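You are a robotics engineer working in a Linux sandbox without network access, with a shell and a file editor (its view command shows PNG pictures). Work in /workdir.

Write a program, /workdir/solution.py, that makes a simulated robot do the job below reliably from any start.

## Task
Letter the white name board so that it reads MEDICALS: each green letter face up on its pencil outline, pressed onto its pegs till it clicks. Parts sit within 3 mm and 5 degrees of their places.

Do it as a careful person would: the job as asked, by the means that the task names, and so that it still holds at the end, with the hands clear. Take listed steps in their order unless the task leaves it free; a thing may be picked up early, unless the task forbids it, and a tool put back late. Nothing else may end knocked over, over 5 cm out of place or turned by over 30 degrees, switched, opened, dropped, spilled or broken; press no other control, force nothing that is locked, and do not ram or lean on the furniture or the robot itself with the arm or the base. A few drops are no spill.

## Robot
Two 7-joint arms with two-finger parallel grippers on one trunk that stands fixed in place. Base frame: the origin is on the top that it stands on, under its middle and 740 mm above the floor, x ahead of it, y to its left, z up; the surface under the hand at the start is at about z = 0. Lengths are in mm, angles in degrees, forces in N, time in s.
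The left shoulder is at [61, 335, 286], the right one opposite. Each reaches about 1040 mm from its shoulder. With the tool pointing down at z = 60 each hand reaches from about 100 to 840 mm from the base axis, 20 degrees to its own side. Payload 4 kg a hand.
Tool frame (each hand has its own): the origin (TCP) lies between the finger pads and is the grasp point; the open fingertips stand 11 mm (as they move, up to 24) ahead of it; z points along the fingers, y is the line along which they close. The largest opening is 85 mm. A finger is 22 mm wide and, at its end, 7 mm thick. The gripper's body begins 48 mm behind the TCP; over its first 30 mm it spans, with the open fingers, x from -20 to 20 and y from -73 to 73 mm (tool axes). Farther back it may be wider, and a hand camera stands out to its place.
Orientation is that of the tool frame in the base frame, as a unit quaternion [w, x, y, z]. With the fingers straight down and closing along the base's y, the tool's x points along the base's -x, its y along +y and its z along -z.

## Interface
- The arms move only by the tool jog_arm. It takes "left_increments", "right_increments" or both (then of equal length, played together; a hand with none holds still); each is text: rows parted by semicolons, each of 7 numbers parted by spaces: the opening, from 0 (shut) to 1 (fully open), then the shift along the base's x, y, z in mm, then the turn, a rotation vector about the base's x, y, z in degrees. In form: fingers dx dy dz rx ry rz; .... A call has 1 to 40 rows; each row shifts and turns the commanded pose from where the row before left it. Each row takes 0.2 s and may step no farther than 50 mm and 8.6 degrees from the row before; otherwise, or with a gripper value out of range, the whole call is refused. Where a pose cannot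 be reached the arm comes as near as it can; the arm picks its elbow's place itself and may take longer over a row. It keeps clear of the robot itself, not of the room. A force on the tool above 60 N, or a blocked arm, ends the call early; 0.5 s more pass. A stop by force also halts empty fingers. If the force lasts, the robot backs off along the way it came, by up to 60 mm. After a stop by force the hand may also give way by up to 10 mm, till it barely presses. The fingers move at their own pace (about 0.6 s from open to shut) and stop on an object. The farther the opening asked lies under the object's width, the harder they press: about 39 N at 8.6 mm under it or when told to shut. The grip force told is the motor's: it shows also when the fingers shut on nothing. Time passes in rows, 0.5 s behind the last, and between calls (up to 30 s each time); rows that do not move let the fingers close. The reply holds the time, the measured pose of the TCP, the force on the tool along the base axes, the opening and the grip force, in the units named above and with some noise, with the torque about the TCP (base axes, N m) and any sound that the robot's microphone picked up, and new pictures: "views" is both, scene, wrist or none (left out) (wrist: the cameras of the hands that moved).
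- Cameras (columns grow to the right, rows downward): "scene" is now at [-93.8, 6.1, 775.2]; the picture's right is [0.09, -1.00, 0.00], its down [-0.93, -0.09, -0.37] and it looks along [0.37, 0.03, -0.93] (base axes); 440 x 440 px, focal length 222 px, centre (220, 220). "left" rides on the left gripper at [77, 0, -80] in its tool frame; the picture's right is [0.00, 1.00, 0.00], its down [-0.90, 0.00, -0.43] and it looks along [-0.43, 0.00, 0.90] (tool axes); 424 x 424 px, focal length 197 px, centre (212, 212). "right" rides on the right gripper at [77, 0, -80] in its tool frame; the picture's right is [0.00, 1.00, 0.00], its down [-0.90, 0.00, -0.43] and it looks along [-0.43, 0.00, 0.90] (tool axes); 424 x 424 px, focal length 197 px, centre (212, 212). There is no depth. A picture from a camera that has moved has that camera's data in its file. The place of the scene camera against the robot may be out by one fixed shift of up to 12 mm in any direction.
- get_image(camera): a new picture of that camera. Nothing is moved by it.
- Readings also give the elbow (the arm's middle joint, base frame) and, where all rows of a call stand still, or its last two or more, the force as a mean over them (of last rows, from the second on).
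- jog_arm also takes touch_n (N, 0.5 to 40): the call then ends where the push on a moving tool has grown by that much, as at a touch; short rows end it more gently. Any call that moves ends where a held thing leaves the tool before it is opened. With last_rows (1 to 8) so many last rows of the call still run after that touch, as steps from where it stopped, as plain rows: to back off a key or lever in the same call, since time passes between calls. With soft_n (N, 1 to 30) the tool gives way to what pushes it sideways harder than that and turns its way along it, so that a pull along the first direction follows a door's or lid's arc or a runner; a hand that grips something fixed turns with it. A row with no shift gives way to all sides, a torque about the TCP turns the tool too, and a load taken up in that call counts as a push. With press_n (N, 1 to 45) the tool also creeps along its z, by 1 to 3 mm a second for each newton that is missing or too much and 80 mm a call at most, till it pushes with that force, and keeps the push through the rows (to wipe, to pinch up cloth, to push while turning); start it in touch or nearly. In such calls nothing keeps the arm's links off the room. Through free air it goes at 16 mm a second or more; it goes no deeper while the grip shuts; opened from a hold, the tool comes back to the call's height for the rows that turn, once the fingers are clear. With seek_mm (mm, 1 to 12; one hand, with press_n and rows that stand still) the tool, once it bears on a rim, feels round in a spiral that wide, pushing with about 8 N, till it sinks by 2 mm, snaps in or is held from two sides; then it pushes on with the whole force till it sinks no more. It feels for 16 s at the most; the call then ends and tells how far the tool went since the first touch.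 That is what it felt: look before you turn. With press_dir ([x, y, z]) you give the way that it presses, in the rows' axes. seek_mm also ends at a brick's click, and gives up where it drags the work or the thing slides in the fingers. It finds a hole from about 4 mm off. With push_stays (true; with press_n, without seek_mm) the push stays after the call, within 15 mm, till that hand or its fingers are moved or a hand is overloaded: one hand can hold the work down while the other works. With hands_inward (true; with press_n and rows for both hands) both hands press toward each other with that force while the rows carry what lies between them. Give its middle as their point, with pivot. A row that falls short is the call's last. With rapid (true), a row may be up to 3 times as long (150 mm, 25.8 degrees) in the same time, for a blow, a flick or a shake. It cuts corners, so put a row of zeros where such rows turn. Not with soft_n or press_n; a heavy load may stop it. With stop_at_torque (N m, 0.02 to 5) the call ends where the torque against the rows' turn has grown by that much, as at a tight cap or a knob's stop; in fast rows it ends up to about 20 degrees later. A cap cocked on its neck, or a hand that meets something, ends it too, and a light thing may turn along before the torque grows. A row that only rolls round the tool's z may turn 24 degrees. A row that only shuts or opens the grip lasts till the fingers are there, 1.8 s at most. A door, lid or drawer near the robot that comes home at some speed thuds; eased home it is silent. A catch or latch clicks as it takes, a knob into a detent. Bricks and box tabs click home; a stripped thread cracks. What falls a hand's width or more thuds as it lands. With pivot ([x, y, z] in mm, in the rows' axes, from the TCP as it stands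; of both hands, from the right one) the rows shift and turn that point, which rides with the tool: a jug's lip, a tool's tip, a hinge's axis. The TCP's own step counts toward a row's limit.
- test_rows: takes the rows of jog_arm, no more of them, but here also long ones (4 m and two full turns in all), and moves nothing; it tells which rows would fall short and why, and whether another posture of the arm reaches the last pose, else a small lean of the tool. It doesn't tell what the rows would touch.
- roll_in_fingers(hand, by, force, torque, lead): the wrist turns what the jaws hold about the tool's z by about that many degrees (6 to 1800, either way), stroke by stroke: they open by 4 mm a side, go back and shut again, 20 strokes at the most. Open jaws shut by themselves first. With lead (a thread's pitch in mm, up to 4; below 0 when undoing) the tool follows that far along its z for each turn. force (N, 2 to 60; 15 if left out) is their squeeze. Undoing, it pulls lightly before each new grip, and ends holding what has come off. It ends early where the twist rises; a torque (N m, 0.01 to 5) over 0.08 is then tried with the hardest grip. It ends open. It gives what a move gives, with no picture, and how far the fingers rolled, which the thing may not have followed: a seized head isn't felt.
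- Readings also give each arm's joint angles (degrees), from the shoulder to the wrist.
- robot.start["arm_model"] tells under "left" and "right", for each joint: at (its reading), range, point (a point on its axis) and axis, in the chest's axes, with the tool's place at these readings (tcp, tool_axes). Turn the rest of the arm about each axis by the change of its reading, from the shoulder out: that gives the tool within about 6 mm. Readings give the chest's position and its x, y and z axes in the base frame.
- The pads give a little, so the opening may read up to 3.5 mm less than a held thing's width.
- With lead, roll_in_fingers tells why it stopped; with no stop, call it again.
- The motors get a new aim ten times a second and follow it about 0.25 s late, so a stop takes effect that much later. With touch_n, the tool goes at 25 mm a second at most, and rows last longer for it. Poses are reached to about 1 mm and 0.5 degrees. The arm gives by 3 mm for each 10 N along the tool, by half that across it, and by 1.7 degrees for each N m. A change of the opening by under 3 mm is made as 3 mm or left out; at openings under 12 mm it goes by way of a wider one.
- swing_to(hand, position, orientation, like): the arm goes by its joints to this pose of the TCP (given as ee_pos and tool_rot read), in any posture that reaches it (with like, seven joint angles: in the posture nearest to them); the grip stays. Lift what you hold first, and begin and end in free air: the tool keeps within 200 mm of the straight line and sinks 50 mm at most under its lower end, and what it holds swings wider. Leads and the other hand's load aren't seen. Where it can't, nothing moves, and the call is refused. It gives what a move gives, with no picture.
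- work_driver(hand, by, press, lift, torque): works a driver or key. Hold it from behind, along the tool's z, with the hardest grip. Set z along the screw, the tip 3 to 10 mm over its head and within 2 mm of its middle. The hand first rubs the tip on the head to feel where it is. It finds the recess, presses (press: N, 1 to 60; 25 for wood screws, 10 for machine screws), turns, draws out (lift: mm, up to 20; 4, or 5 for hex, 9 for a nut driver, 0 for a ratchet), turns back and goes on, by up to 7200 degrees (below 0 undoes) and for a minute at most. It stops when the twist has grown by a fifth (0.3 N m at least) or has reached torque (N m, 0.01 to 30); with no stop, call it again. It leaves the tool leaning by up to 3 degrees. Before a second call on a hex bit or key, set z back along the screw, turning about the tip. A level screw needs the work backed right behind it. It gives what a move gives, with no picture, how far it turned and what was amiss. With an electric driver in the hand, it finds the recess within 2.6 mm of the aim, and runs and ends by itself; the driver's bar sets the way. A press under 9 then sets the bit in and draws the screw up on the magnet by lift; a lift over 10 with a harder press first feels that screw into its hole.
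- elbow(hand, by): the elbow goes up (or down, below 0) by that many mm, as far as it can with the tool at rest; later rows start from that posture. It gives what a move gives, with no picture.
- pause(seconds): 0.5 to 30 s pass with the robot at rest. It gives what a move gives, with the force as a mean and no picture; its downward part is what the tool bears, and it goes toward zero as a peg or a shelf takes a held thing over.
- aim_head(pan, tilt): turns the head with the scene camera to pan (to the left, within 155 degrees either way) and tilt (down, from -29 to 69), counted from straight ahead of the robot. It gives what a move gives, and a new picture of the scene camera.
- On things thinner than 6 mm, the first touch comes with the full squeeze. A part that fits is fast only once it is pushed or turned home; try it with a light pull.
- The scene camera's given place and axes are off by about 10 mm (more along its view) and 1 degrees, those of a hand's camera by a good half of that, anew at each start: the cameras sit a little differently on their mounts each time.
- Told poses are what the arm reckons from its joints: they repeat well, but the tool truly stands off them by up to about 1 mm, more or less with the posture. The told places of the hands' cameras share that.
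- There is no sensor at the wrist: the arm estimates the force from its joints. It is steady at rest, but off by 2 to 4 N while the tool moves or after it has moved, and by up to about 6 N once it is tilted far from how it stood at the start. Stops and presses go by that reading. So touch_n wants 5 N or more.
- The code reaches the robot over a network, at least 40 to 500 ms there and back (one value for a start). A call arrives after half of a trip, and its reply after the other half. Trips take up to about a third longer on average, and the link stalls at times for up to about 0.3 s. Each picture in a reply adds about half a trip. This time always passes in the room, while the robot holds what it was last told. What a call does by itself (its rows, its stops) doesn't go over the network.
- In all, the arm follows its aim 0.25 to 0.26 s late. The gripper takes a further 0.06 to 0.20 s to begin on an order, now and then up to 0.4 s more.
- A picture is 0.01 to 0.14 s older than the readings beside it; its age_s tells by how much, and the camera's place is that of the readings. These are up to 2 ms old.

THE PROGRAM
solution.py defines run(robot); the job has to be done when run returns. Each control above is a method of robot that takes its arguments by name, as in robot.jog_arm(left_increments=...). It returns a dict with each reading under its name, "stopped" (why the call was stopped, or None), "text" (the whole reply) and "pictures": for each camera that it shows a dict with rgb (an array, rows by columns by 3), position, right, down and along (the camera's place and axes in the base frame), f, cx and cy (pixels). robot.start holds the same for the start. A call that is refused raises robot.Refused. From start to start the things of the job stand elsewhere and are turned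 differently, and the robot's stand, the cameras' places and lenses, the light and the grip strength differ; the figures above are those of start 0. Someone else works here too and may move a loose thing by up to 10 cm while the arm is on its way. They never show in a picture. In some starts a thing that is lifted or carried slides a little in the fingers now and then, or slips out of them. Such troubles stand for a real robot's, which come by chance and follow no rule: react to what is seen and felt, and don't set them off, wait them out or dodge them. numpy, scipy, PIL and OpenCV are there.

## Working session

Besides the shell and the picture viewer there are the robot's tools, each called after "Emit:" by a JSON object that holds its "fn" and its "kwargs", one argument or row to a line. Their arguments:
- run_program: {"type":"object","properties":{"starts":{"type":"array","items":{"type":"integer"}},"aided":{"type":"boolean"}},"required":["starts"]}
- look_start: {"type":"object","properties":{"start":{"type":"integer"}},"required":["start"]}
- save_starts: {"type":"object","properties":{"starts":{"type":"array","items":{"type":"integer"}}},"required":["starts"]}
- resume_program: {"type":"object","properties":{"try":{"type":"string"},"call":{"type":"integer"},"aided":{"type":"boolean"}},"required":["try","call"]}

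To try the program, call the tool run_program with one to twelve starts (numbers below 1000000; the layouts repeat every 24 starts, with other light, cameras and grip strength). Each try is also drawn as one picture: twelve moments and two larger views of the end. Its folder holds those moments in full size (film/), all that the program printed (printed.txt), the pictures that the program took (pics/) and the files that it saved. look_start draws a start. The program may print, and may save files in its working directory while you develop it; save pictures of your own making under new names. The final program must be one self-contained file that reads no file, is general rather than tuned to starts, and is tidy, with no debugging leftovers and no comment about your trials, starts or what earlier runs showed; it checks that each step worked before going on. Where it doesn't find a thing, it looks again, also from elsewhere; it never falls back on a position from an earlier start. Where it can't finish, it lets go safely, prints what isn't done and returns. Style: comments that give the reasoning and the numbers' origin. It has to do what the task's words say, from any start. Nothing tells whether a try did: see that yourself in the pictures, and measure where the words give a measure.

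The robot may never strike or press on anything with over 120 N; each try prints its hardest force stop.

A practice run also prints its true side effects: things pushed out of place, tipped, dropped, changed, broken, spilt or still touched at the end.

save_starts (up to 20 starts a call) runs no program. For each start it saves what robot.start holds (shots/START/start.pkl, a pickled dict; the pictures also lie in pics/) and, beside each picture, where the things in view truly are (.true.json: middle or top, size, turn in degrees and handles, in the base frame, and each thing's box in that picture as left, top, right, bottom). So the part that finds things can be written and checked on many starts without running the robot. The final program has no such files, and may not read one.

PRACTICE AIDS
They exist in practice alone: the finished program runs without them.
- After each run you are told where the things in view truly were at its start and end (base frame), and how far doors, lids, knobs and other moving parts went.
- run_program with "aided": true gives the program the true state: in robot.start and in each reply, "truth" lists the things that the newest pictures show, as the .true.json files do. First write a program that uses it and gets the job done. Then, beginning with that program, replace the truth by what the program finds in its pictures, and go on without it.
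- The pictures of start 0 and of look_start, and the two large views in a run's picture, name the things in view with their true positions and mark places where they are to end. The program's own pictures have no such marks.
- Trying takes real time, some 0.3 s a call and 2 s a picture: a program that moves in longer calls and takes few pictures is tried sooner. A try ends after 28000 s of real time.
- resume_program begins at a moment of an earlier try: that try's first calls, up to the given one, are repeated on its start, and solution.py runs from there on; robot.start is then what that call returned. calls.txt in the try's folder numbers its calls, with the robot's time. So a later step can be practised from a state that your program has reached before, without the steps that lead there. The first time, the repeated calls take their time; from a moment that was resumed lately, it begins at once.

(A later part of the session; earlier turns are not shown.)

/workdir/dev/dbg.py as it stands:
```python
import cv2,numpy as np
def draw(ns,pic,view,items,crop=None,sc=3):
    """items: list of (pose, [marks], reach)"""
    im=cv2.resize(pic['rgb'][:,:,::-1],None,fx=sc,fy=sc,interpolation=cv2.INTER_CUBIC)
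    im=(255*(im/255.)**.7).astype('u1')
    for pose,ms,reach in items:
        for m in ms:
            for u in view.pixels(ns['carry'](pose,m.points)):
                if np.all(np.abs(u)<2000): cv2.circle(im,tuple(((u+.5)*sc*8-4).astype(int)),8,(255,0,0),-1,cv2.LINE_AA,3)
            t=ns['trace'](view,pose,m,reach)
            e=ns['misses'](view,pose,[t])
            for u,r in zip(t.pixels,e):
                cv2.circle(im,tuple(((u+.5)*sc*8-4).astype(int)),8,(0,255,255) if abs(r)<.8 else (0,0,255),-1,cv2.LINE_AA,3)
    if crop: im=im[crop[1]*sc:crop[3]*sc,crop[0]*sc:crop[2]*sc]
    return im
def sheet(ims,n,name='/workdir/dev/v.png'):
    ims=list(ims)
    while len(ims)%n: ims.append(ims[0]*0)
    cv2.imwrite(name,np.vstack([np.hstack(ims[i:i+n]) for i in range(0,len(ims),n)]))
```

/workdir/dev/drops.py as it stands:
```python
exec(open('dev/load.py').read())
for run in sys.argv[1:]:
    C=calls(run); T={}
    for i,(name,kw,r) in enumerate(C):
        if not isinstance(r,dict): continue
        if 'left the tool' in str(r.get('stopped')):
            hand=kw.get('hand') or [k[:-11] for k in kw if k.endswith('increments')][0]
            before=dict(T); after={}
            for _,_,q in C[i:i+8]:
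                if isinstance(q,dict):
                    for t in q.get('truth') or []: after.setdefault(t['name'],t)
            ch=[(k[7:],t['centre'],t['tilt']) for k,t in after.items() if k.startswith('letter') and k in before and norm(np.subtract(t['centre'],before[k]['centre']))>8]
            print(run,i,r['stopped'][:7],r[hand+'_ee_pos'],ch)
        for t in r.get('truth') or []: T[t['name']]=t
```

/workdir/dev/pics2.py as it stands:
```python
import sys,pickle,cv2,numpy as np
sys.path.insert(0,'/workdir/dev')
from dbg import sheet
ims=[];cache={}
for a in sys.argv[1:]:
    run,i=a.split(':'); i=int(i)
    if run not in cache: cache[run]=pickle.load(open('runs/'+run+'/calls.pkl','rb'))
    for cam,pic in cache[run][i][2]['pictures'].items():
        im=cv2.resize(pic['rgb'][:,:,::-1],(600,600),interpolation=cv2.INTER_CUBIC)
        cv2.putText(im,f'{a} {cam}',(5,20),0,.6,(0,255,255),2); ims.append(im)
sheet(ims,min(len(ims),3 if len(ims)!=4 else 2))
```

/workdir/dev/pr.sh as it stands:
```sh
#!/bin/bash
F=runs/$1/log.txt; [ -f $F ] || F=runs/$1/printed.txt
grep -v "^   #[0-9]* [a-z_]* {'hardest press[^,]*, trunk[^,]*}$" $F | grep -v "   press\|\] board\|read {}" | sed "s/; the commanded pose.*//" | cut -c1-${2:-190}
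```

```bash
cd /workdir; python3 dev/pics2.py 021_start57:108 021_start57:111 021_start57:359;  dev/pr.sh 021_start57 170 | sed -n '/^\[108/,/^\[120/p'
```

```text
[108 t242] holes E -0.01
[108 t242] section 0.65
[108 t242] holes I 0.55
[108 t242] read {'I': ([646.4, 97.0, 16.0], 180)}
[108 t242] PLAN I left 0.33 Grip(x=np.float64(-0.0), y=np.float64(0.0), heading=-165, width=np.float64(54.172591430852506), pressing=inf) False tilt 38
[111 t249] holes L 0.22
[111 t249] read {'L': ([648.9, 109.4, 16.0], 180)}
[114 t256] PLAN L left 0.35 Grip(x=np.float64(0.0019886363636354427), y=np.float64(0.003444419219595605), heading=-30, width=np.float64(62.28045573467807), pressing=inf) 
[120 t269] PLAN S left 0.73 Grip(x=0, y=0, heading=0, width=54, pressing=0) True tilt 0
```

View /workdir/dev/v.png

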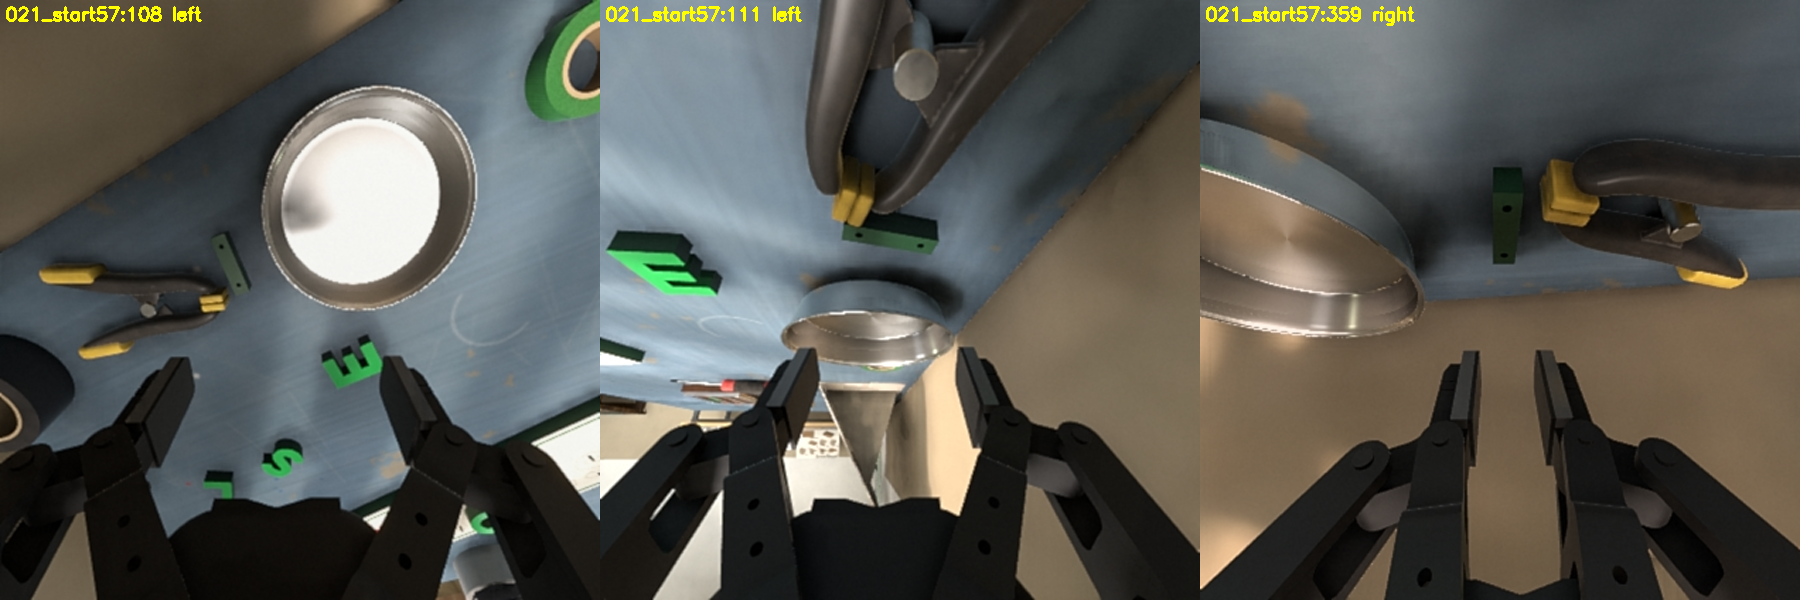

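Emit:
{"fn": "run_program", "kwargs": {
  "starts": [31,37,51,72,73,74,76,77],
  "aided": true
}}

```text
start 31: the program ran to its end; ended at 1892 s after 755 calls; force stops 0; side effects: none; picture: runs/022_start31/film.png
truly, at the start (base frame, mm): name board middle [216.0, -39.0, 13.0], turned -91.0 degrees; letter m middle [403.0, 122.0, 8.0], turned 8.0 degrees; letter e middle [377.0, -175.0, 8.0], turned -155.0 degrees; letter d middle [463.0, -71.0, 8.0], turned -27.0 degrees; letter i middle [322.0, -334.0, 7.0], turned -74.0 degrees; letter c middle [439.0, -257.0, 8.0], turned 172.0 degrees; letter a middle [378.0, -85.0, 8.0], turned -118.0 degrees; letter l middle [346.0, 270.0, 8.0], turned 46.0 degrees; letter s middle [352.0, 3.0, 8.0], turned -26.0 degrees; spring clamp middle [620.0, 131.0, 12.0], turned -110.0 degrees; steel parts dish middle [590.0, -70.0, 21.0], turned 90.0 degrees; cross screwdriver middle [298.0, -455.0, 15.0], turned -180.0 degrees; insulating tape middle [610.0, -240.0, 10.0], turned 90.0 degrees; name slat middle [418.0, -590.0, 6.0], turned -90.0 degrees; hours slat middle [356.0, -600.0, 6.0], turned -90.0 degrees; duct tape middle [590.0, 330.0, 24.0], turned 90.0 degrees
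truly, at the end (base frame, mm): name board middle [216.0, -39.0, 13.0], turned -91.0 degrees; letter m middle [200.0, 131.0, 26.0], turned -91.0 degrees; letter e middle [198.0, 73.0, 26.0], turned -91.0 degrees; letter d middle [197.0, 20.0, 26.0], turned -92.0 degrees; letter i middle [196.0, -22.0, 26.0], turned 88.0 degrees; letter c middle [196.0, -62.0, 26.0], turned -91.0 degrees; letter a middle [194.0, -115.0, 26.0], turned -91.0 degrees; letter l middle [193.0, -167.0, 26.0], turned -91.0 degrees; letter s middle [192.0, -213.0, 26.0], turned -91.0 degrees
The board reads MEDICALS. | troubles 12 [' views of the board disagree', "didn't get where it was sent", 'e right hand lost its letter', 'he left hand lost its letter', "ingers didn't close on the C"]

start 37: the program ran to its end; ended at 4938 s after 1694 calls; force stops 3, the hardest at 60 N; side effects: none; picture: runs/022_start37/film.png
truly, at the start (base frame, mm): name board middle [166.0, 24.0, 13.0], turned 98.0 degrees; letter m middle [283.0, 404.0, 8.0], turned 158.0 degrees; letter e middle [269.0, -289.0, 8.0], turned 128.0 degrees; letter d middle [472.0, 183.0, 8.0], turned 50.0 degrees; letter i middle [400.0, -164.0, 7.0], turned -87.0 degrees; letter c middle [421.0, -245.0, 8.0], turned 90.0 degrees; letter a middle [350.0, 125.0, 8.0], turned -162.0 degrees; letter l middle [390.0, 229.0, 8.0], turned 163.0 degrees; letter s middle [171.0, 316.0, 8.0], turned 22.0 degrees; insulating tape middle [610.0, -140.0, 10.0], turned 90.0 degrees; cross screwdriver middle [298.0, -355.0, 15.0], turned -180.0 degrees; name slat middle [418.0, -490.0, 6.0], turned -90.0 degrees; spring clamp middle [620.0, 231.0, 12.0], turned -110.0 degrees; steel parts dish middle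 [590.0, 30.0, 21.0], turned 90.0 degrees; hours slat middle [356.0, -500.0, 6.0], turned -90.0 degrees; leaflet middle [582.0, -580.0, 133.0], turned -90.0 degrees
truly, at the end (base frame, mm): name board middle [166.0, 24.0, 13.0], turned 98.0 degrees; letter m middle [211.0, -141.0, 26.0], turned 98.0 degrees; letter e middle [202.0, -83.0, 26.0], turned 98.0 degrees; letter d middle [194.0, -31.0, 26.0], turned 99.0 degrees; letter i middle [189.0, 1.0, 28.0], turned -81.0 degrees; letter c middle [183.0, 50.0, 26.0], turned 98.0 degrees; letter a middle [175.0, 103.0, 26.0], turned 98.0 degrees; letter l middle [167.0, 154.0, 26.0], turned 98.0 degrees; letter s middle [161.0, 200.0, 26.0], turned 98.0 degrees
Not done: I | troubles 10 ["didn't get where it was sent", 'e right hand lost its letter', 'he left hand lost its letter']

start 51: the program ran to its end; ended at 3397 s after 1197 calls; force stops 0; side effects: none; picture: runs/022_start51/film.png
truly, at the start (base frame, mm): name board middle [274.0, -15.0, 13.0], turned -84.0 degrees; letter m middle [415.0, 202.0, 8.0], turned -174.0 degrees; letter e middle [465.0, -206.0, 8.0], turned -166.0 degrees; letter d middle [510.0, -101.0, 8.0], turned 77.0 degrees; letter i middle [574.0, -185.0, 7.0], turned 26.0 degrees; letter c middle [436.0, -327.0, 8.0], turned 115.0 degrees; letter a middle [462.0, 25.0, 8.0], turned -127.0 degrees; letter l middle [261.0, 310.0, 8.0], turned -6.0 degrees; letter s middle [439.0, 281.0, 8.0], turned 22.0 degrees; spring clamp middle [670.0, 181.0, 12.0], turned -110.0 degrees; insulating tape middle [660.0, -190.0, 10.0], turned 90.0 degrees; steel parts dish middle [640.0, -20.0, 21.0], turned 90.0 degrees; cross screwdriver middle [348.0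, -405.0, 15.0], turned -180.0 degrees; duct tape middle [640.0, 380.0, 24.0], turned 90.0 degrees; name slat middle [468.0, -540.0, 6.0], turned -90.0 degrees; hours slat middle [406.0, -550.0, 6.0], turned -90.0 degrees
truly, at the end (base frame, mm): name board middle [275.0, -15.0, 13.0], turned -84.0 degrees; letter m middle [238.0, 151.0, 26.0], turned -84.0 degrees; letter e middle [244.0, 94.0, 26.0], turned -84.0 degrees; letter d middle [367.0, -40.0, 22.0], turned 121.0 degrees; letter i middle [574.0, -185.0, 7.0], turned 26.0 degrees; letter c middle [553.0, -131.0, 21.0], turned 152.0 degrees; letter a middle [264.0, -93.0, 26.0], turned -84.0 degrees; letter l middle [269.0, -145.0, 26.0], turned -84.0 degrees; letter s middle [274.0, -191.0, 26.0], turned -84.0 degrees
Not done: D I C | troubles 6 ['e right hand lost its letter', 'he left hand lost its letter']

start 72: the program ran to its end; ended at 607 s after 261 calls; force stops 0; side effects: none; picture: runs/022_start72/film.png
truly, at the start (base frame, mm): name board middle [206.0, -38.0, 13.0], turned -83.0 degrees; letter m middle [402.0, -133.0, 8.0], turned 145.0 degrees; letter e middle [546.0, -142.0, 8.0], turned -65.0 degrees; letter d middle [331.0, 397.0, 8.0], turned 163.0 degrees; letter i middle [349.0, -5.0, 7.0], turned 163.0 degrees; letter c middle [357.0, -275.0, 8.0], turned 60.0 degrees; letter a middle [453.0, -248.0, 8.0], turned -30.0 degrees; letter l middle [424.0, 125.0, 8.0], turned 94.0 degrees; letter s middle [509.0, 89.0, 8.0], turned -1.0 degrees; cross screwdriver middle [348.0, -405.0, 15.0], turned -180.0 degrees; steel parts dish middle [640.0, -20.0, 21.0], turned 90.0 degrees; spring clamp middle [670.0, 181.0, 12.0], turned -110.0 degrees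; insulating tape middle [660.0, -190.0, 10.0], turned 90.0 degrees; name slat middle [468.0, -540.0, 6.0], turned -90.0 degrees; hours slat middle [406.0, -550.0, 6.0], turned -90.0 degrees; duct tape middle [640.0, 380.0, 24.0], turned 90.0 degrees
truly, at the end (base frame, mm): name board middle [206.0, -38.0, 13.0], turned -83.0 degrees; letter m middle [167.0, 128.0, 26.0], turned -83.0 degrees; letter e middle [174.0, 70.0, 26.0], turned -83.0 degrees; letter d middle [180.0, 18.0, 26.0], turned -84.0 degrees; letter i middle [185.0, -24.0, 26.0], turned -83.0 degrees; letter c middle [189.0, -63.0, 26.0], turned -84.0 degrees; letter a middle [195.0, -117.0, 26.0], turned -84.0 degrees; letter l middle [201.0, -168.0, 26.0], turned -83.0 degrees; letter s middle [206.0, -214.0, 26.0], turned -83.0 degrees
The board reads MEDICALS. | troubles 3 ['e right hand lost its letter']

start 73: the program ran to its end; ended at 2218 s after 927 calls; force stops 0; side effects: none; picture: runs/022_start73/film.png
truly, at the start (base frame, mm): name board middle [269.0, 60.0, 13.0], turned 83.0 degrees; letter m middle [503.0, 211.0, 8.0], turned 151.0 degrees; letter e middle [421.0, 13.0, 8.0], turned -88.0 degrees; letter d middle [552.0, 322.0, 8.0], turned -45.0 degrees; letter i middle [449.0, -178.0, 7.0], turned -23.0 degrees; letter c middle [519.0, -190.0, 8.0], turned 9.0 degrees; letter a middle [499.0, 104.0, 8.0], turned 130.0 degrees; letter l middle [335.0, 377.0, 8.0], turned 116.0 degrees; letter s middle [442.0, 385.0, 8.0], turned -108.0 degrees; spring clamp middle [670.0, 281.0, 12.0], turned -110.0 degrees; steel parts dish middle [640.0, 80.0, 21.0], turned 90.0 degrees; cross screwdriver middle [348.0, -305.0, 15.0], turned -180.0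 degrees; duct tape middle [640.0, 480.0, 24.0], turned 90.0 degrees; insulating tape middle [660.0, -90.0, 10.0], turned 90.0 degrees
truly, at the end (base frame, mm): name board middle [269.0, 60.0, 13.0], turned 83.0 degrees; letter m middle [268.0, -110.0, 26.0], turned 83.0 degrees; letter e middle [275.0, -53.0, 26.0], turned 83.0 degrees; letter d middle [282.0, 0.0, 26.0], turned 83.0 degrees; letter i middle [600.0, 29.0, 21.0], turned 107.0 degrees; letter c middle [292.0, 81.0, 26.0], turned 83.0 degrees; letter a middle [299.0, 134.0, 26.0], turned 82.0 degrees; letter l middle [306.0, 185.0, 26.0], turned 83.0 degrees; letter s middle [311.0, 231.0, 26.0], turned 83.0 degrees
Not done: I | troubles 20 ["didn't get where it was sent", 'e right hand lost its letter', 'he left hand lost its letter', 't be made out in the fingers']

start 74: the program ran to its end; ended at 1142 s after 526 calls; force stops 0; side effects: none; picture: runs/022_start74/film.png
truly, at the start (base frame, mm): name board middle [251.0, -33.0, 13.0], turned 85.0 degrees; letter m middle [531.0, -101.0, 8.0], turned -169.0 degrees; letter e middle [400.0, -118.0, 8.0], turned -93.0 degrees; letter d middle [412.0, 359.0, 8.0], turned -6.0 degrees; letter i middle [454.0, -238.0, 7.0], turned 131.0 degrees; letter c middle [442.0, -23.0, 8.0], turned -54.0 degrees; letter a middle [412.0, 77.0, 8.0], turned -148.0 degrees; letter l middle [280.0, 282.0, 8.0], turned -149.0 degrees; letter s middle [487.0, 269.0, 8.0], turned -137.0 degrees; cross screwdriver middle [348.0, -305.0, 15.0], turned -180.0 degrees; name slat middle [468.0, -440.0, 6.0], turned -90.0 degrees; hours slat middle [406.0, -450.0, 6.0], turned -90.0 degrees; insulating tape middle [660.0, -90.0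, 10.0], turned 90.0 degrees; leaflet middle [632.0, -530.0, 133.0], turned -90.0 degrees; steel parts dish middle [640.0, 80.0, 21.0], turned 90.0 degrees; spring clamp middle [670.0, 281.0, 12.0], turned -110.0 degrees
truly, at the end (base frame, mm): name board middle [251.0, -34.0, 13.0], turned 85.0 degrees; letter m middle [256.0, -204.0, 26.0], turned 85.0 degrees; letter e middle [261.0, -146.0, 26.0], turned 85.0 degrees; letter d middle [266.0, -93.0, 26.0], turned 85.0 degrees; letter i middle [270.0, -52.0, 26.0], turned -95.0 degrees; letter c middle [273.0, -12.0, 26.0], turned 85.0 degrees; letter a middle [278.0, 41.0, 26.0], turned 85.0 degrees; letter l middle [282.0, 93.0, 26.0], turned 84.0 degrees; letter s middle [286.0, 139.0, 26.0], turned 85.0 degrees
The board reads MEDICALS. | troubles 13 ['A slipped out of the fingers', 'e right hand lost its letter', 'he left hand lost its letter', "ingers didn't close on the A", 'no spot took the M']

start 76: the program ran to its end; ended at 676 s after 333 calls; force stops 0; side effects: none; picture: runs/022_start76/film.png
truly, at the start (base frame, mm): name board middle [223.0, 19.0, 13.0], turned -93.0 degrees; letter m middle [497.0, -153.0, 8.0], turned 3.0 degrees; letter e middle [363.0, -183.0, 8.0], turned 113.0 degrees; letter d middle [429.0, 217.0, 8.0], turned 1.0 degrees; letter i middle [463.0, -245.0, 7.0], turned -103.0 degrees; letter c middle [386.0, -297.0, 8.0], turned 98.0 degrees; letter a middle [400.0, 45.0, 8.0], turned -29.0 degrees; letter l middle [161.0, 346.0, 8.0], turned 12.0 degrees; letter s middle [405.0, 315.0, 8.0], turned -95.0 degrees; insulating tape middle [610.0, -140.0, 10.0], turned 90.0 degrees; steel parts dish middle [590.0, 30.0, 21.0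], turned 90.0 degrees; cross screwdriver middle [298.0, -355.0, 15.0], turned -180.0 degrees; spring clamp middle [620.0, 231.0, 12.0], turned -110.0 degrees; name slat middle [418.0, -490.0, 6.0], turned -90.0 degrees; duct tape middle [590.0, 430.0, 24.0], turned 90.0 degrees; hours slat middle [356.0, -500.0, 6.0], turned -90.0 degrees
truly, at the end (base frame, mm): name board middle [223.0, 19.0, 13.0], turned -93.0 degrees; letter m middle [211.0, 189.0, 26.0], turned -93.0 degrees; letter e middle [209.0, 131.0, 26.0], turned -93.0 degrees; letter d middle [206.0, 78.0, 26.0], turned -93.0 degrees; letter i middle [204.0, 37.0, 26.0], turned 87.0 degrees; letter c middle [202.0, -3.0, 26.0], turned -93.0 degrees; letter a middle [199.0, -57.0, 26.0], turned -93.0 degrees; letter l middle [197.0, -109.0, 26.0], turned -93.0 degrees; letter s middle [195.0, -155.0, 26.0], turned 87.0 degrees
The board reads MEDICALS. | troubles 6 ['e right hand lost its letter', 'he left hand lost its letter']

start 77: the program ran to its end; ended at 894 s after 381 calls; force stops 0; side effects: none; picture: runs/022_start77/film.png
truly, at the start (base frame, mm): name board middle [213.0, 52.0, 13.0], turned -93.0 degrees; letter m middle [348.0, -143.0, 8.0], turned -176.0 degrees; letter e middle [553.0, -84.0, 8.0], turned 20.0 degrees; letter d middle [354.0, 378.0, 8.0], turned 0.0 degrees; letter i middle [409.0, 11.0, 7.0], turned -9.0 degrees; letter c middle [485.0, -231.0, 8.0], turned -5.0 degrees; letter a middle [370.0, 111.0, 8.0], turned -154.0 degrees; letter l middle [511.0, 272.0, 8.0], turned 82.0 degrees; letter s middle [372.0, 509.0, 8.0], turned -179.0 degrees; duct tape middle [640.0, 480.0, 24.0], turned 90.0 degrees; spring clamp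 middle [670.0, 281.0, 12.0], turned -110.0 degrees; cross screwdriver middle [348.0, -305.0, 15.0], turned -180.0 degrees; steel parts dish middle [640.0, 80.0, 21.0], turned 90.0 degrees; insulating tape middle [660.0, -90.0, 10.0], turned 90.0 degrees
truly, at the end (base frame, mm): name board middle [213.0, 52.0, 13.0], turned -93.0 degrees; letter m middle [201.0, 221.0, 26.0], turned -93.0 degrees; letter e middle [198.0, 163.0, 26.0], turned -92.0 degrees; letter d middle [196.0, 111.0, 26.0], turned -93.0 degrees; letter i middle [194.0, 69.0, 26.0], turned 88.0 degrees; letter c middle [192.0, 29.0, 26.0], turned -93.0 degrees; letter a middle [189.0, -24.0, 26.0], turned -93.0 degrees; letter l middle [187.0, -76.0, 26.0], turned -92.0 degrees; letter s middle [185.0, -122.0, 26.0], turned 87.0 degrees
The board reads MEDICALS. | troubles 8 ["didn't get where it was sent", 'e right hand lost its letter', 'he left hand lost its letter']
```

```bash
cd /workdir; python3 dev/drops.py 022_start31 022_start37 022_start51 022_start72 022_start73 022_start74 022_start76 022_start77; cat > dev/pb.sh <<'E'
#!/bin/bash
dev/pr.sh $1 ${2:-170} | grep -v "holes\|\] miss\|\] hand\|\] lies\|\] section\|\] touch\|\] hover\|\] grip\|POSTURE\|\] via\|DROPPED" | sed 's/np.float64//g; s/\(\.[0-9][0-9]\)[0-9]*/\1/g'
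E
chmod +x dev/pb.sh; dev/pb.sh 022_start37 | sed -n '/Trouble/,$p' | head -120
```

```text
022_start31 118 DROPPED [220.5, 142.2, 97.1] [('m', [205.0, 134.0, 32.0], 10)]
022_start31 193 DROPPED [344.6, -375.2, 89.5] [('i', [364.0, -421.0, 7.0], 90)]
022_start31 205 DROPPED [447.0, -192.0, 139.4] [('i', [467.0, -147.0, 8.0], 180)]
022_start31 216 DROPPED [284.8, -71.9, 95.6] [('c', [355.0, -27.0, 8.0], 180)]
022_start31 227 DROPPED [496.0, -333.1, 20.7] [('i', [503.0, -335.0, 8.0], 180)]
022_start31 231 DROPPED [519.1, -280.0, 109.1] [('i', [564.0, -316.0, 8.0], 180)]
022_start37 51 DROPPED [178.5, 51.1, 95.3] [('c', [194.0, 50.0, 26.0], 0)]
022_start37 104 DROPPED [447.2, -235.7, 144.7] [('i', [462.0, -209.0, 7.0], 90)]
022_start37 115 DROPPED [509.8, -8.2, 216.2] [('i', [504.0, 7.0, 7.0], 90)]
022_start37 126 DROPPED [167.6, 155.0, 95.4] [('l', [170.0, 150.0, 26.0], 0)]
022_start37 189 DROPPED [181.2, -39.0, 95.3] [('d', [197.0, -30.0, 29.0], 8)]
022_start37 202 DROPPED [205.8, -45.5, 98.8] [('d', [194.0, -31.0, 27.0], 0)]
022_start51 43 DROPPED [365.3, -43.9, 97.9] [('d', [367.0, -40.0, 22.0], 90)]
022_start51 66 DROPPED [346.6, -104.7, 95.7] [('s', [351.0, -114.0, 26.0], 0)]
022_start51 77 DROPPED [293.7, -125.0, 98.5] [('s', [299.0, -156.0, 26.0], 0)]
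022_start51 101 DROPPED [276.1, -192.6, 100.8] [('s', [273.0, -192.0, 27.0], 0)]
022_start51 115 stopped [271.4, -191.1, 57.0] []
022_start51 248 DROPPED [372.3, -161.4, 95.8] [('c', [397.0, -88.0, 8.0], 180)]
022_start51 292 DROPPED [506.7, -113.8, 110.1] [('c', [553.0, -131.0, 21.0], 90)]
022_start72 20 DROPPED [171.6, 125.4, 95.5] [('m', [172.0, 131.0, 32.0], 10)]
022_start72 73 DROPPED [191.3, -121.7, 96.6] [('a', [196.0, -115.0, 30.0], 9)]
022_start72 115 DROPPED [393.3, -11.6, 122.3] [('i', [355.0, 21.0, 7.0], 90)]
022_start73 62 DROPPED [316.1, -66.6, 95.2] [('e', [310.0, -40.0, 26.0], 0)]
022_start73 73 DROPPED [278.5, -54.5, 101.1] [('e', [275.0, -50.0, 30.0], 10)]
022_start73 233 DROPPED [440.9, 70.8, 95.1] [('d', [447.0, 78.0, 8.0], 0)]
022_start73 244 DROPPED [373.8, 21.2, 95.4] [('d', [372.0, 26.0, 8.0], 0)]
022_start73 306 DROPPED [619.2, -2.6, 171.1] [('i', [641.0, -20.0, 8.0], 180)]
022_start73 318 DROPPED [605.3, 19.9, 82.4] [('i', [613.0, 47.0, 21.0], 90)]
022_start74 51 DROPPED [292.4, 20.6, 95.5] [('a', [304.0, 41.0, 26.0], 0)]
022_start74 63 stopped [307.0, 32.8, 93.3] [('a', [347.0, 29.0, 18.0], 24)]
022_start74 73 stopped [357.0, 21.7, 94.4] [('a', [368.0, -16.0, 8.0], 0)]
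022_start74 188 DROPPED [270.6, -223.6, 97.7] [('m', [258.0, -209.0, 33.0], 11)]
022_start74 202 DROPPED [242.8, -196.6, 94.2] [('m', [250.0, -204.0, 32.0], 10)]
022_start74 217 DROPPED [363.9, -92.9, 96.2] [('m', [364.0, -67.0, 8.0], 0)]
022_start74 284 DROPPED [354.5, -81.9, 96.1] [('i', [372.0, -50.0, 24.0], 0)]
022_start74 312 DROPPED [279.0, -115.5, 94.1] [('e', [283.0, -134.0, 36.0], 20)]
022_start74 410 stopped [603.1, -173.4, 88.5] [('m', [570.0, -149.0, 8.0], 180)]
022_start76 25 DROPPED [292.8, -105.3, 95.4] [('c', [313.0, -110.0, 8.0], 0)]
022_start76 56 DROPPED [237.0, -37.9, 95.7] [('c', [231.0, -24.0, 30.0], 9)]
022_start76 118 DROPPED [224.5, 131.9, 95.3] [('e', [220.0, 130.0, 26.0], 0)]
022_start76 167 DROPPED [309.9, -1.4, 95.6] [('i', [333.0, -3.0, 8.0], 0)]
022_start76 188 DROPPED [237.0, 124.6, 95.0] [('d', [231.0, 88.0, 26.0], 0)]
022_start76 200 DROPPED [214.8, 64.7, 99.5] [('d', [206.0, 79.0, 32.0], 10)]
022_start77 20 DROPPED [262.4, 82.4, 96.4] [('a', [282.0, 65.0, 26.0], 0)]
022_start77 72 DROPPED [211.3, 60.0, 95.4] [('i', [229.0, 97.0, 25.0], 90)]
022_start77 96 DROPPED [623.9, -129.8, 283.1] [('i', [607.0, -130.0, 7.0], 90)]
022_start77 132 DROPPED [212.7, 49.6, 95.2] [('c', [233.0, 30.0, 30.0], 9)]
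022_start77 145 DROPPED [200.8, 16.2, 94.8] [('c', [216.0, 28.0, 26.0], 0)]
022_start77 227 DROPPED [278.3, 156.8, 96.7] [('d', [265.0, 163.0, 26.0], 0)]
Trouble: the right hand lost its letter
[55 t152] read {'C': ([193.2, 49.1, 18.0], 0), 'A': ([349.0, 124.4, 0.0], 0)}
[55 t152] PLAN C left 0.79 Grip(x=2.5, y=0, heading=180, width=54, pressing=0) True tilt 0
[59 t162] read {'C': ([192.7, 50.7, 18.0], 0)}
   #72 jog_arm {'heard': 'snap'}
[76 t192] PLAN A left 0.87 Grip(x=-9, y=0, heading=180, width=54, pressing=0) True tilt 0
[79 t199] read {'A': ([348.2, 124.4, 0.0], 0), 'L': ([388.9, 228.8, 0.0], 0)}
   #92 jog_arm {'heard': 'snap'}
[96 t232] PLAN I right 0.97 Grip(x=0, y=0, heading=0, width=54, pressing=inf) False tilt 60
[100 t242] read {'I': ([397.4, -153.7, 6.2], 90)}
[103 t250] spot [ 500. -100.    0.] 59.99
   DROP at [447.2, -235.7, 144.7]
Trouble: the right hand lost its letter
[108 t265] read {'E': ([267.8, -288.9, 0.0], 0), 'I': ([452.5, -208.7, 6.2], 90)}
[108 t265] PLAN I right 0.3 Grip(x=0, y=0, heading=0, width=54, pressing=inf) False tilt 60
[111 t271] read {'I': ([450.7, -209.0, 6.2], 90)}
[114 t280] spot [ 525. -100.    0.] 0.0
   DROP at [509.8, -8.2, 216.2]
Trouble: the right hand lost its letter
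[119 t292] PLAN L right 2.06 Grip(x=-9, y=0, heading=0, width=54, pressing=0) True tilt 0
[122 t301] read {'L': ([389.5, 228.6, 0.0], 0)}
   DROP at [167.6, 155.0, 95.4]
Trouble: the right hand lost its letter
[130 t324] read {'L': ([169.3, 149.5, 18.0], 0), 'S': ([169.7, 315.2, 0.0], 0)}
[130 t324] PLAN L right 1.72 Grip(x=-9, y=0, heading=0, width=54, pressing=0) True tilt 0
[133 t329] read {'L': ([169.4, 149.3, 18.0], 0)}
   #147 jog_arm {'heard': 'snap'}
[151 t360] PLAN E left 2.89 Grip(x=-2, y=0, heading=180, width=54, pressing=0) True tilt 0
[155 t370] read {'E': ([266.8, -288.3, 0.0], 0)}
[162 t386] BOARD None
   #169 jog_arm {'heard': 'snap'}
[176 t410] read {'I': ([499.3, 8.6, 0.0], 0), 'D': ([469.9, 182.3, 0.0], 0)}
[176 t410] PLAN I left 0.0 Grip(x=0, y=0, heading=0, width=54, pressing=0) True tilt 0
[182 t421] PLAN D left 0.33 Grip(x=-7, y=0, heading=180, width=54, pressing=0) True tilt 0
[185 t430] read {'D': ([471.0, 182.8, 0.0], 0)}
   DROP at [181.2, -39.0, 95.3]
Trouble: the left hand lost its letter
[193 t454] read {'D': ([195.6, -27.4, 18.0], 0)}
[193 t454] PLAN D right 0.61 Grip(x=-7, y=0, heading=0, width=54, pressing=0) True tilt 0
[197 t464] read {'D': ([195.8, -31.6, 21.3], 9)}
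   DROP at [205.8, -45.5, 98.8]
Trouble: the right hand lost its letter
[211 t501] face touch D [ 0.19  0.47  1.22  0.02 -0.02  0.18] -0.2
   #214 jog_arm {'heard': 'snap'}
[236 t563] footprint [ 584.78 -138.91    0.  ] 180.0 11.0 34.0
[236 t563] PLAN I right 1.14 Grip(x=0, y=0, heading=0, width=54, pressing=inf) False tilt 60
[250 t602] footprint [ 585.29 -138.7     0.  ] 180.0 11.0 33.00
[250 t602] PLAN I left 1.27 Grip(x=0, y=0, heading=0, width=54, pressing=inf) False tilt 60
[259 t631] read {'I': ([511.7, 6.4, 6.2], 90)}
[259 t631] PLAN I left 0.78 Grip(x=0, y=0, heading=0, width=54, pressing=inf) False tilt 60
[271 t655] read {'I': ([511.3, 6.2, 6.2], 90)}
[271 t655] PLAN I right 1.27 Grip(x=0, y=0, heading=0, width=54, pressing=inf) False tilt 60
[275 t669] read {'I': ([488.2, 7.6, 0.0], 0)}
[275 t669] PLAN I right 0.0 Grip(x=0, y=0, heading=180, width=54, pressing=0) True tilt 0
[293 t711] footprint [ 585.18 -138.2     0.  ] 180.0 11.0 33.99
[293 t711] PLAN I right 1.84 Grip(x=0, y=0, heading=0, width=54, pressing=inf) False tilt 60
[307 t749] footprint [ 584.49 -138.68    0.  ] 180.0 11.0 35.0
[307 t749] PLAN I left 1.97 Grip(x=0, y=0, heading=0, width=54, pressing=inf) False tilt 60
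[316 t778] read {'I': ([511.8, 6.5, 6.2], 90)}
[316 t778] PLAN I left 1.39 Grip(x=0, y=0, heading=0, width=54, pressing=inf) False tilt 60
[319 t785] read {'I': ([511.3, 6.7, 6.2], 90)}
[322 t793] spot [500. -25.   0.] -59.99
[327 t805] down [ 0.08 -0.87 39.21 -0.02 -0.58 -0.13]
[327 t805] spot [475.  50.   0.] 0.0
[333 t821] down [ 0.15 -0.31 -0.48  0.09 -0.17 -0.24]
[335 t825] PLAN I left 0.0 Grip(x=0, y=0, heading=0, width=54, pressing=0) True tilt 0
[339 t834] read {'I': ([474.4, 50.0, 0.0], 0)}
[366 t878] read {'I': ([185.6, 9.9, 24.2], 90)}
[366 t878] PLAN I right 6.6 Grip(x=0, y=0, heading=180, width=54, pressing=inf) False tilt -90
[385 t921] footprint [ 584.85 -138.89    0.  ] 180.0 10.0 33.0
[385 t921] PLAN I right 2.54 Grip(x=0, y=0, heading=0, width=54, pressing=inf) False tilt 60
[399 t959] footprint [ 584.21 -138.64    0.  ] 180.0 11.0 34.0
[399 t959] PLAN I left 2.67 Grip(x=0, y=0, heading=0, width=54, pressing=inf) False tilt 60
[412 t1004] footprint [ 591.94 -130.12    0.  ] 153.43 22.80 55.90
[412 t1004] PLAN I right 0.9 Grip(x=0, y=0, heading=0, width=54, pressing=inf) False tilt 60
[427 t1050] footprint [ 585.13 -137.65    0.  ] 180.0 11.0 34.00
[427 t1050] PLAN I right 3.25 Grip(x=0, y=0, heading=0, width=54, pressing=inf) False tilt 60
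[441 t1088] footprint [ 585.25 -138.91    0.  ] 180.0 11.0 33.0
[441 t1088] PLAN I left 3.37 Grip(x=0, y=0, heading=0, width=54, pressing=inf) False tilt 60
[454 t1133] footprint [ 592.07 -130.18    0.  ] 152.40 22.88 56.85
[454 t1133] PLAN I left 0.96 Grip(x=0, y=0, heading=0, width=54, pressing=inf) False tilt 60
[466 t1185] footprint [ 591.59 -130.98    0.  ] 153.94 23.03 56.77
[466 t1185] PLAN I right 1.61 Grip(x=0, y=0, heading=0, width=54, pressing=inf) False tilt 60
[481 t1230] footprint [ 585.12 -138.77    0.  ] 180.0 11.0 33.0
[481 t1230] PLAN I right 3.94 Grip(x=0, y=0, heading=0, width=54, pressing=inf) False tilt 60
[495 t1268] footprint [ 584.59 -138.82    0.  ] 180.0 11.0 34.99
[495 t1268] PLAN I left 4.07 Grip(x=0, y=0, heading=0, width=54, pressing=inf) False tilt 60
[508 t1313] footprint [ 591.37 -130.91    0.  ] 154.48 22.80 55.42
[508 t1313] PLAN I left 1.61 Grip(x=0, y=0, heading=0, width=54, pressing=inf) False tilt 60
[520 t1363] footprint [ 591.27 -131.11    0.  ] 154.48 22.37 55.42
[520 t1363] PLAN I left 2.31 Grip(x=0, y=0, heading=0, width=54, pressing=inf) False tilt 60
[532 t1413] footprint [ 591.49 -130.85    0.  ] 153.43 23.25 55.90
[532 t1413] PLAN I right 2.3 Grip(x=0, y=0, heading=0, width=54, pressing=inf) False tilt 60
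[547 t1459] footprint [ 584.88 -138.39    0.  ] 180.0 11.0 34.0
[547 t1459] PLAN I right 4.64 Grip(x=0, y=0, heading=0, width=54, pressing=inf) False tilt 60
[561 t1497] footprint [ 585.04 -137.69    0.  ] 180.0 11.0 33.0
[561 t1497] PLAN I left 4.77 Grip(x=0, y=0, heading=0, width=54, pressing=inf) False tilt 60
[574 t1542] footprint [ 591.69 -130.03    0.  ] 153.43 22.36 55.90
[574 t1542] PLAN I right 3.0 Grip(x=0, y=0, heading=0, width=54, pressing=inf) False tilt 60
[589 t1588] footprint [ 584.73 -138.85    0.  ] 180.0 10.0 34.0
[589 t1588] PLAN I right 5.34 Grip(x=0, y=0, heading=0, width=54, pressing=inf) False tilt 60
[603 t1626] footprint [ 584.81 -138.62    0.  ] 180.0 10.0 32.99
[603 t1626] PLAN S right 5.36 Grip(x=0, y=0, heading=0, width=54, pressing=0) True tilt 0
[606 t1637] read {'S': ([170.1, 314.8, 0.0], 0)}
   #622 jog_arm {'heard': 'snap'}
[626 t1674] PLAN I left 5.47 Grip(x=0, y=0, heading=0, width=54, pressing=inf) False tilt 60
[639 t1718] footprint [ 591.5  -131.04    0.  ] 154.48 22.29 55.42
[639 t1718] PLAN I left 3.01 Grip(x=0, y=0, heading=0, width=54, pressing=inf) False tilt 60
[651 t1768] footprint [ 591.33 -131.11    0.  ] 155.46 23.21 57.19
[651 t1768] PLAN I left 3.68 Grip(x=0, y=0, heading=0, width=54, pressing=inf) False tilt 60
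[663 t1818] footprint [ 591.35 -130.77    0.  ] 154.48 22.80 55.85
[663 t1818] PLAN I right 3.72 Grip(x=0, y=0, heading=0, width=54, pressing=inf) False tilt 60
[678 t1864] footprint [ 585.02 -137.91    0.  ] 180.0 11.0 33.0
[678 t1864] PLAN I right 6.05 Grip(x=0, y=0, heading=0, width=54, pressing=inf) False tilt 60
[692 t1902] footprint [ 585.14 -138.48    0.  ] 180.0 11.0 34.00
[692 t1902] PLAN I left 6.17 Grip(x=0, y=0, heading=0, width=54, pressing=inf) False tilt 60
[705 t1946] footprint [ 591.64 -130.73    0.  ] 153.94 23.01 56.77
[705 t1946] PLAN I right 4.41 Grip(x=0, y=0, heading=0, width=54, pressing=inf) False tilt 60
[720 t1992] footprint [ 584.48 -138.86    0.  ] 180.0 11.0 34.0
[720 t1992] PLAN I right 6.2 Grip(x=0, y=0, heading=180, width=54, pressing=inf) False tilt -90
```

```bash
cd /workdir; dev/pr.sh 022_start37 170 | sed -n '/^\[316/,/^\[385/p'; python3 dev/pics2.py 022_start37:119 022_start37:176 022_start37:179 022_start37:262 022_start37:275 022_start37:339
```

```text
[316 t778] section -0.77
[316 t778] holes I -0.01
[316 t778] read {'I': ([511.8, 6.5, 6.2], 90)}
[316 t778] PLAN I left 1.39 Grip(x=0, y=0, heading=0, width=54, pressing=inf) False tilt 60
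[319 t785] section -0.99
[319 t785] holes I -0.04
[319 t785] read {'I': ([511.3, 6.7, 6.2], 90)}
[319 t785] hover I [-0.45  0.21  0.   -0.    0.   -1.79]
[321 t791] grip I 54.0 54
[322 t793] spot [500. -25.   0.] -59.999999999999986
[322 t793] via left 31.79 0.21 0.3 [  0. -24.   0.  20.   0.   4.   0.]
[325 t802] hand I 1.00 0.99 1.00 [-1.59 -1.38  0.29 -0.13 -0.94  0.5 ]
[327 t805] down [ 0.08 -0.87 39.21 -0.02 -0.58 -0.13]
[327 t805] spot [475.  50.   0.] 0.0
[330 t814] hand I 1.00 0.99 1.00 [ 0.74  0.69 -1.69 -0.07 -0.82  0.01]
[333 t821] down [ 0.15 -0.31 -0.48  0.09 -0.17 -0.24]
[335 t825] PLAN I left 0.0 Grip(x=0, y=0, heading=0, width=54, pressing=0) True tilt 0
[335 t825] via left 25.97 0.21 0.3 [  0. -24.   0.  20.   0.   4.   0.]
[339 t834] section 0.37
[339 t834] holes I -0.03
[339 t834] read {'I': ([474.4, 50.0, 0.0], 0)}
[339 t834] hover I [-0.64  0.04  0.    0.    0.   -0.74]
[341 t840] grip I 54.0 54
[344 t845] hand I 0.92 0.94 0.80 [ 0.78 -0.93  0.84  0.03  0.18 -0.44]
[344 t845] miss I [  0.17   2.78 -44.75  -0.28   0.22  -0.1 ]
[346 t848] hand I 0.94 0.98 0.89 [-1.03 -0.31 -0.47  0.02  2.7  -0.16]
[346 t848] miss I [ 0.58 -0.64 -0.2  -2.94  0.08 -0.08]
[348 t850] hand I 0.97 0.99 1.00 [-5.02  1.72 -6.36 -0.19  1.36  0.23]
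[348 t850] miss I [-1.65 -4.49  6.3  -1.15 -0.31 -0.26]
[351 t854] hand I 0.99 0.99 1.00 [-0.85  1.24 -1.42 -0.15  0.53  0.22]
[351 t854] miss I [-0.98 -1.07  1.05 -0.82 -0.34  0.01]
[353 t859] touch I [ 0.38  0.37 -0.45  0.03  0.12 -0.  ] 2.5
[363 t873] lies I 0.04 [-1.12 -0.16 -0.03  0.   -0.   -0.03]
[366 t878] lies I 0.04 [-0.49 -0.07  0.    0.   -0.   -0.03]
[366 t878] lies S 0.0 [0. 0. 0. 0. 0. 0.]
[366 t878] section -0.61
[366 t878] holes I -0.01
[366 t878] read {'I': ([185.6, 9.9, 24.2], 90)}
[366 t878] PLAN I right 6.6 Grip(x=0, y=0, heading=180, width=54, pressing=inf) False tilt -90
   POSTURE [10.  -1.8 10.1 79.6  0.1 90.3  0.3] [-0.   -1.6   0.   79.46 -0.   90.14  0.  ]
[373 t893] lies I 0.49 [ 0.48 -2.47  0.03  0.    0.01  0.13]
[373 t893] lies S 0.0 [0. 0. 0. 0. 0. 0.]
[375 t894] lies I 0.49 [ 0.48 -2.68  0.03 -0.    0.01  0.22]
[375 t894] lies S 0.0 [0. 0. 0. 0. 0. 0.]
[377 t898] via right 2.42 0.06 0.3 [ 0. -6.  0.  0.  0.  6.  0.]
[380 t906] via right 7.11 0.11 0.3 [  0. -12.   0.   0.   0.  12.   0.]
[383 t919] holes C -0.02
[385 t921] holes C -0.02
```

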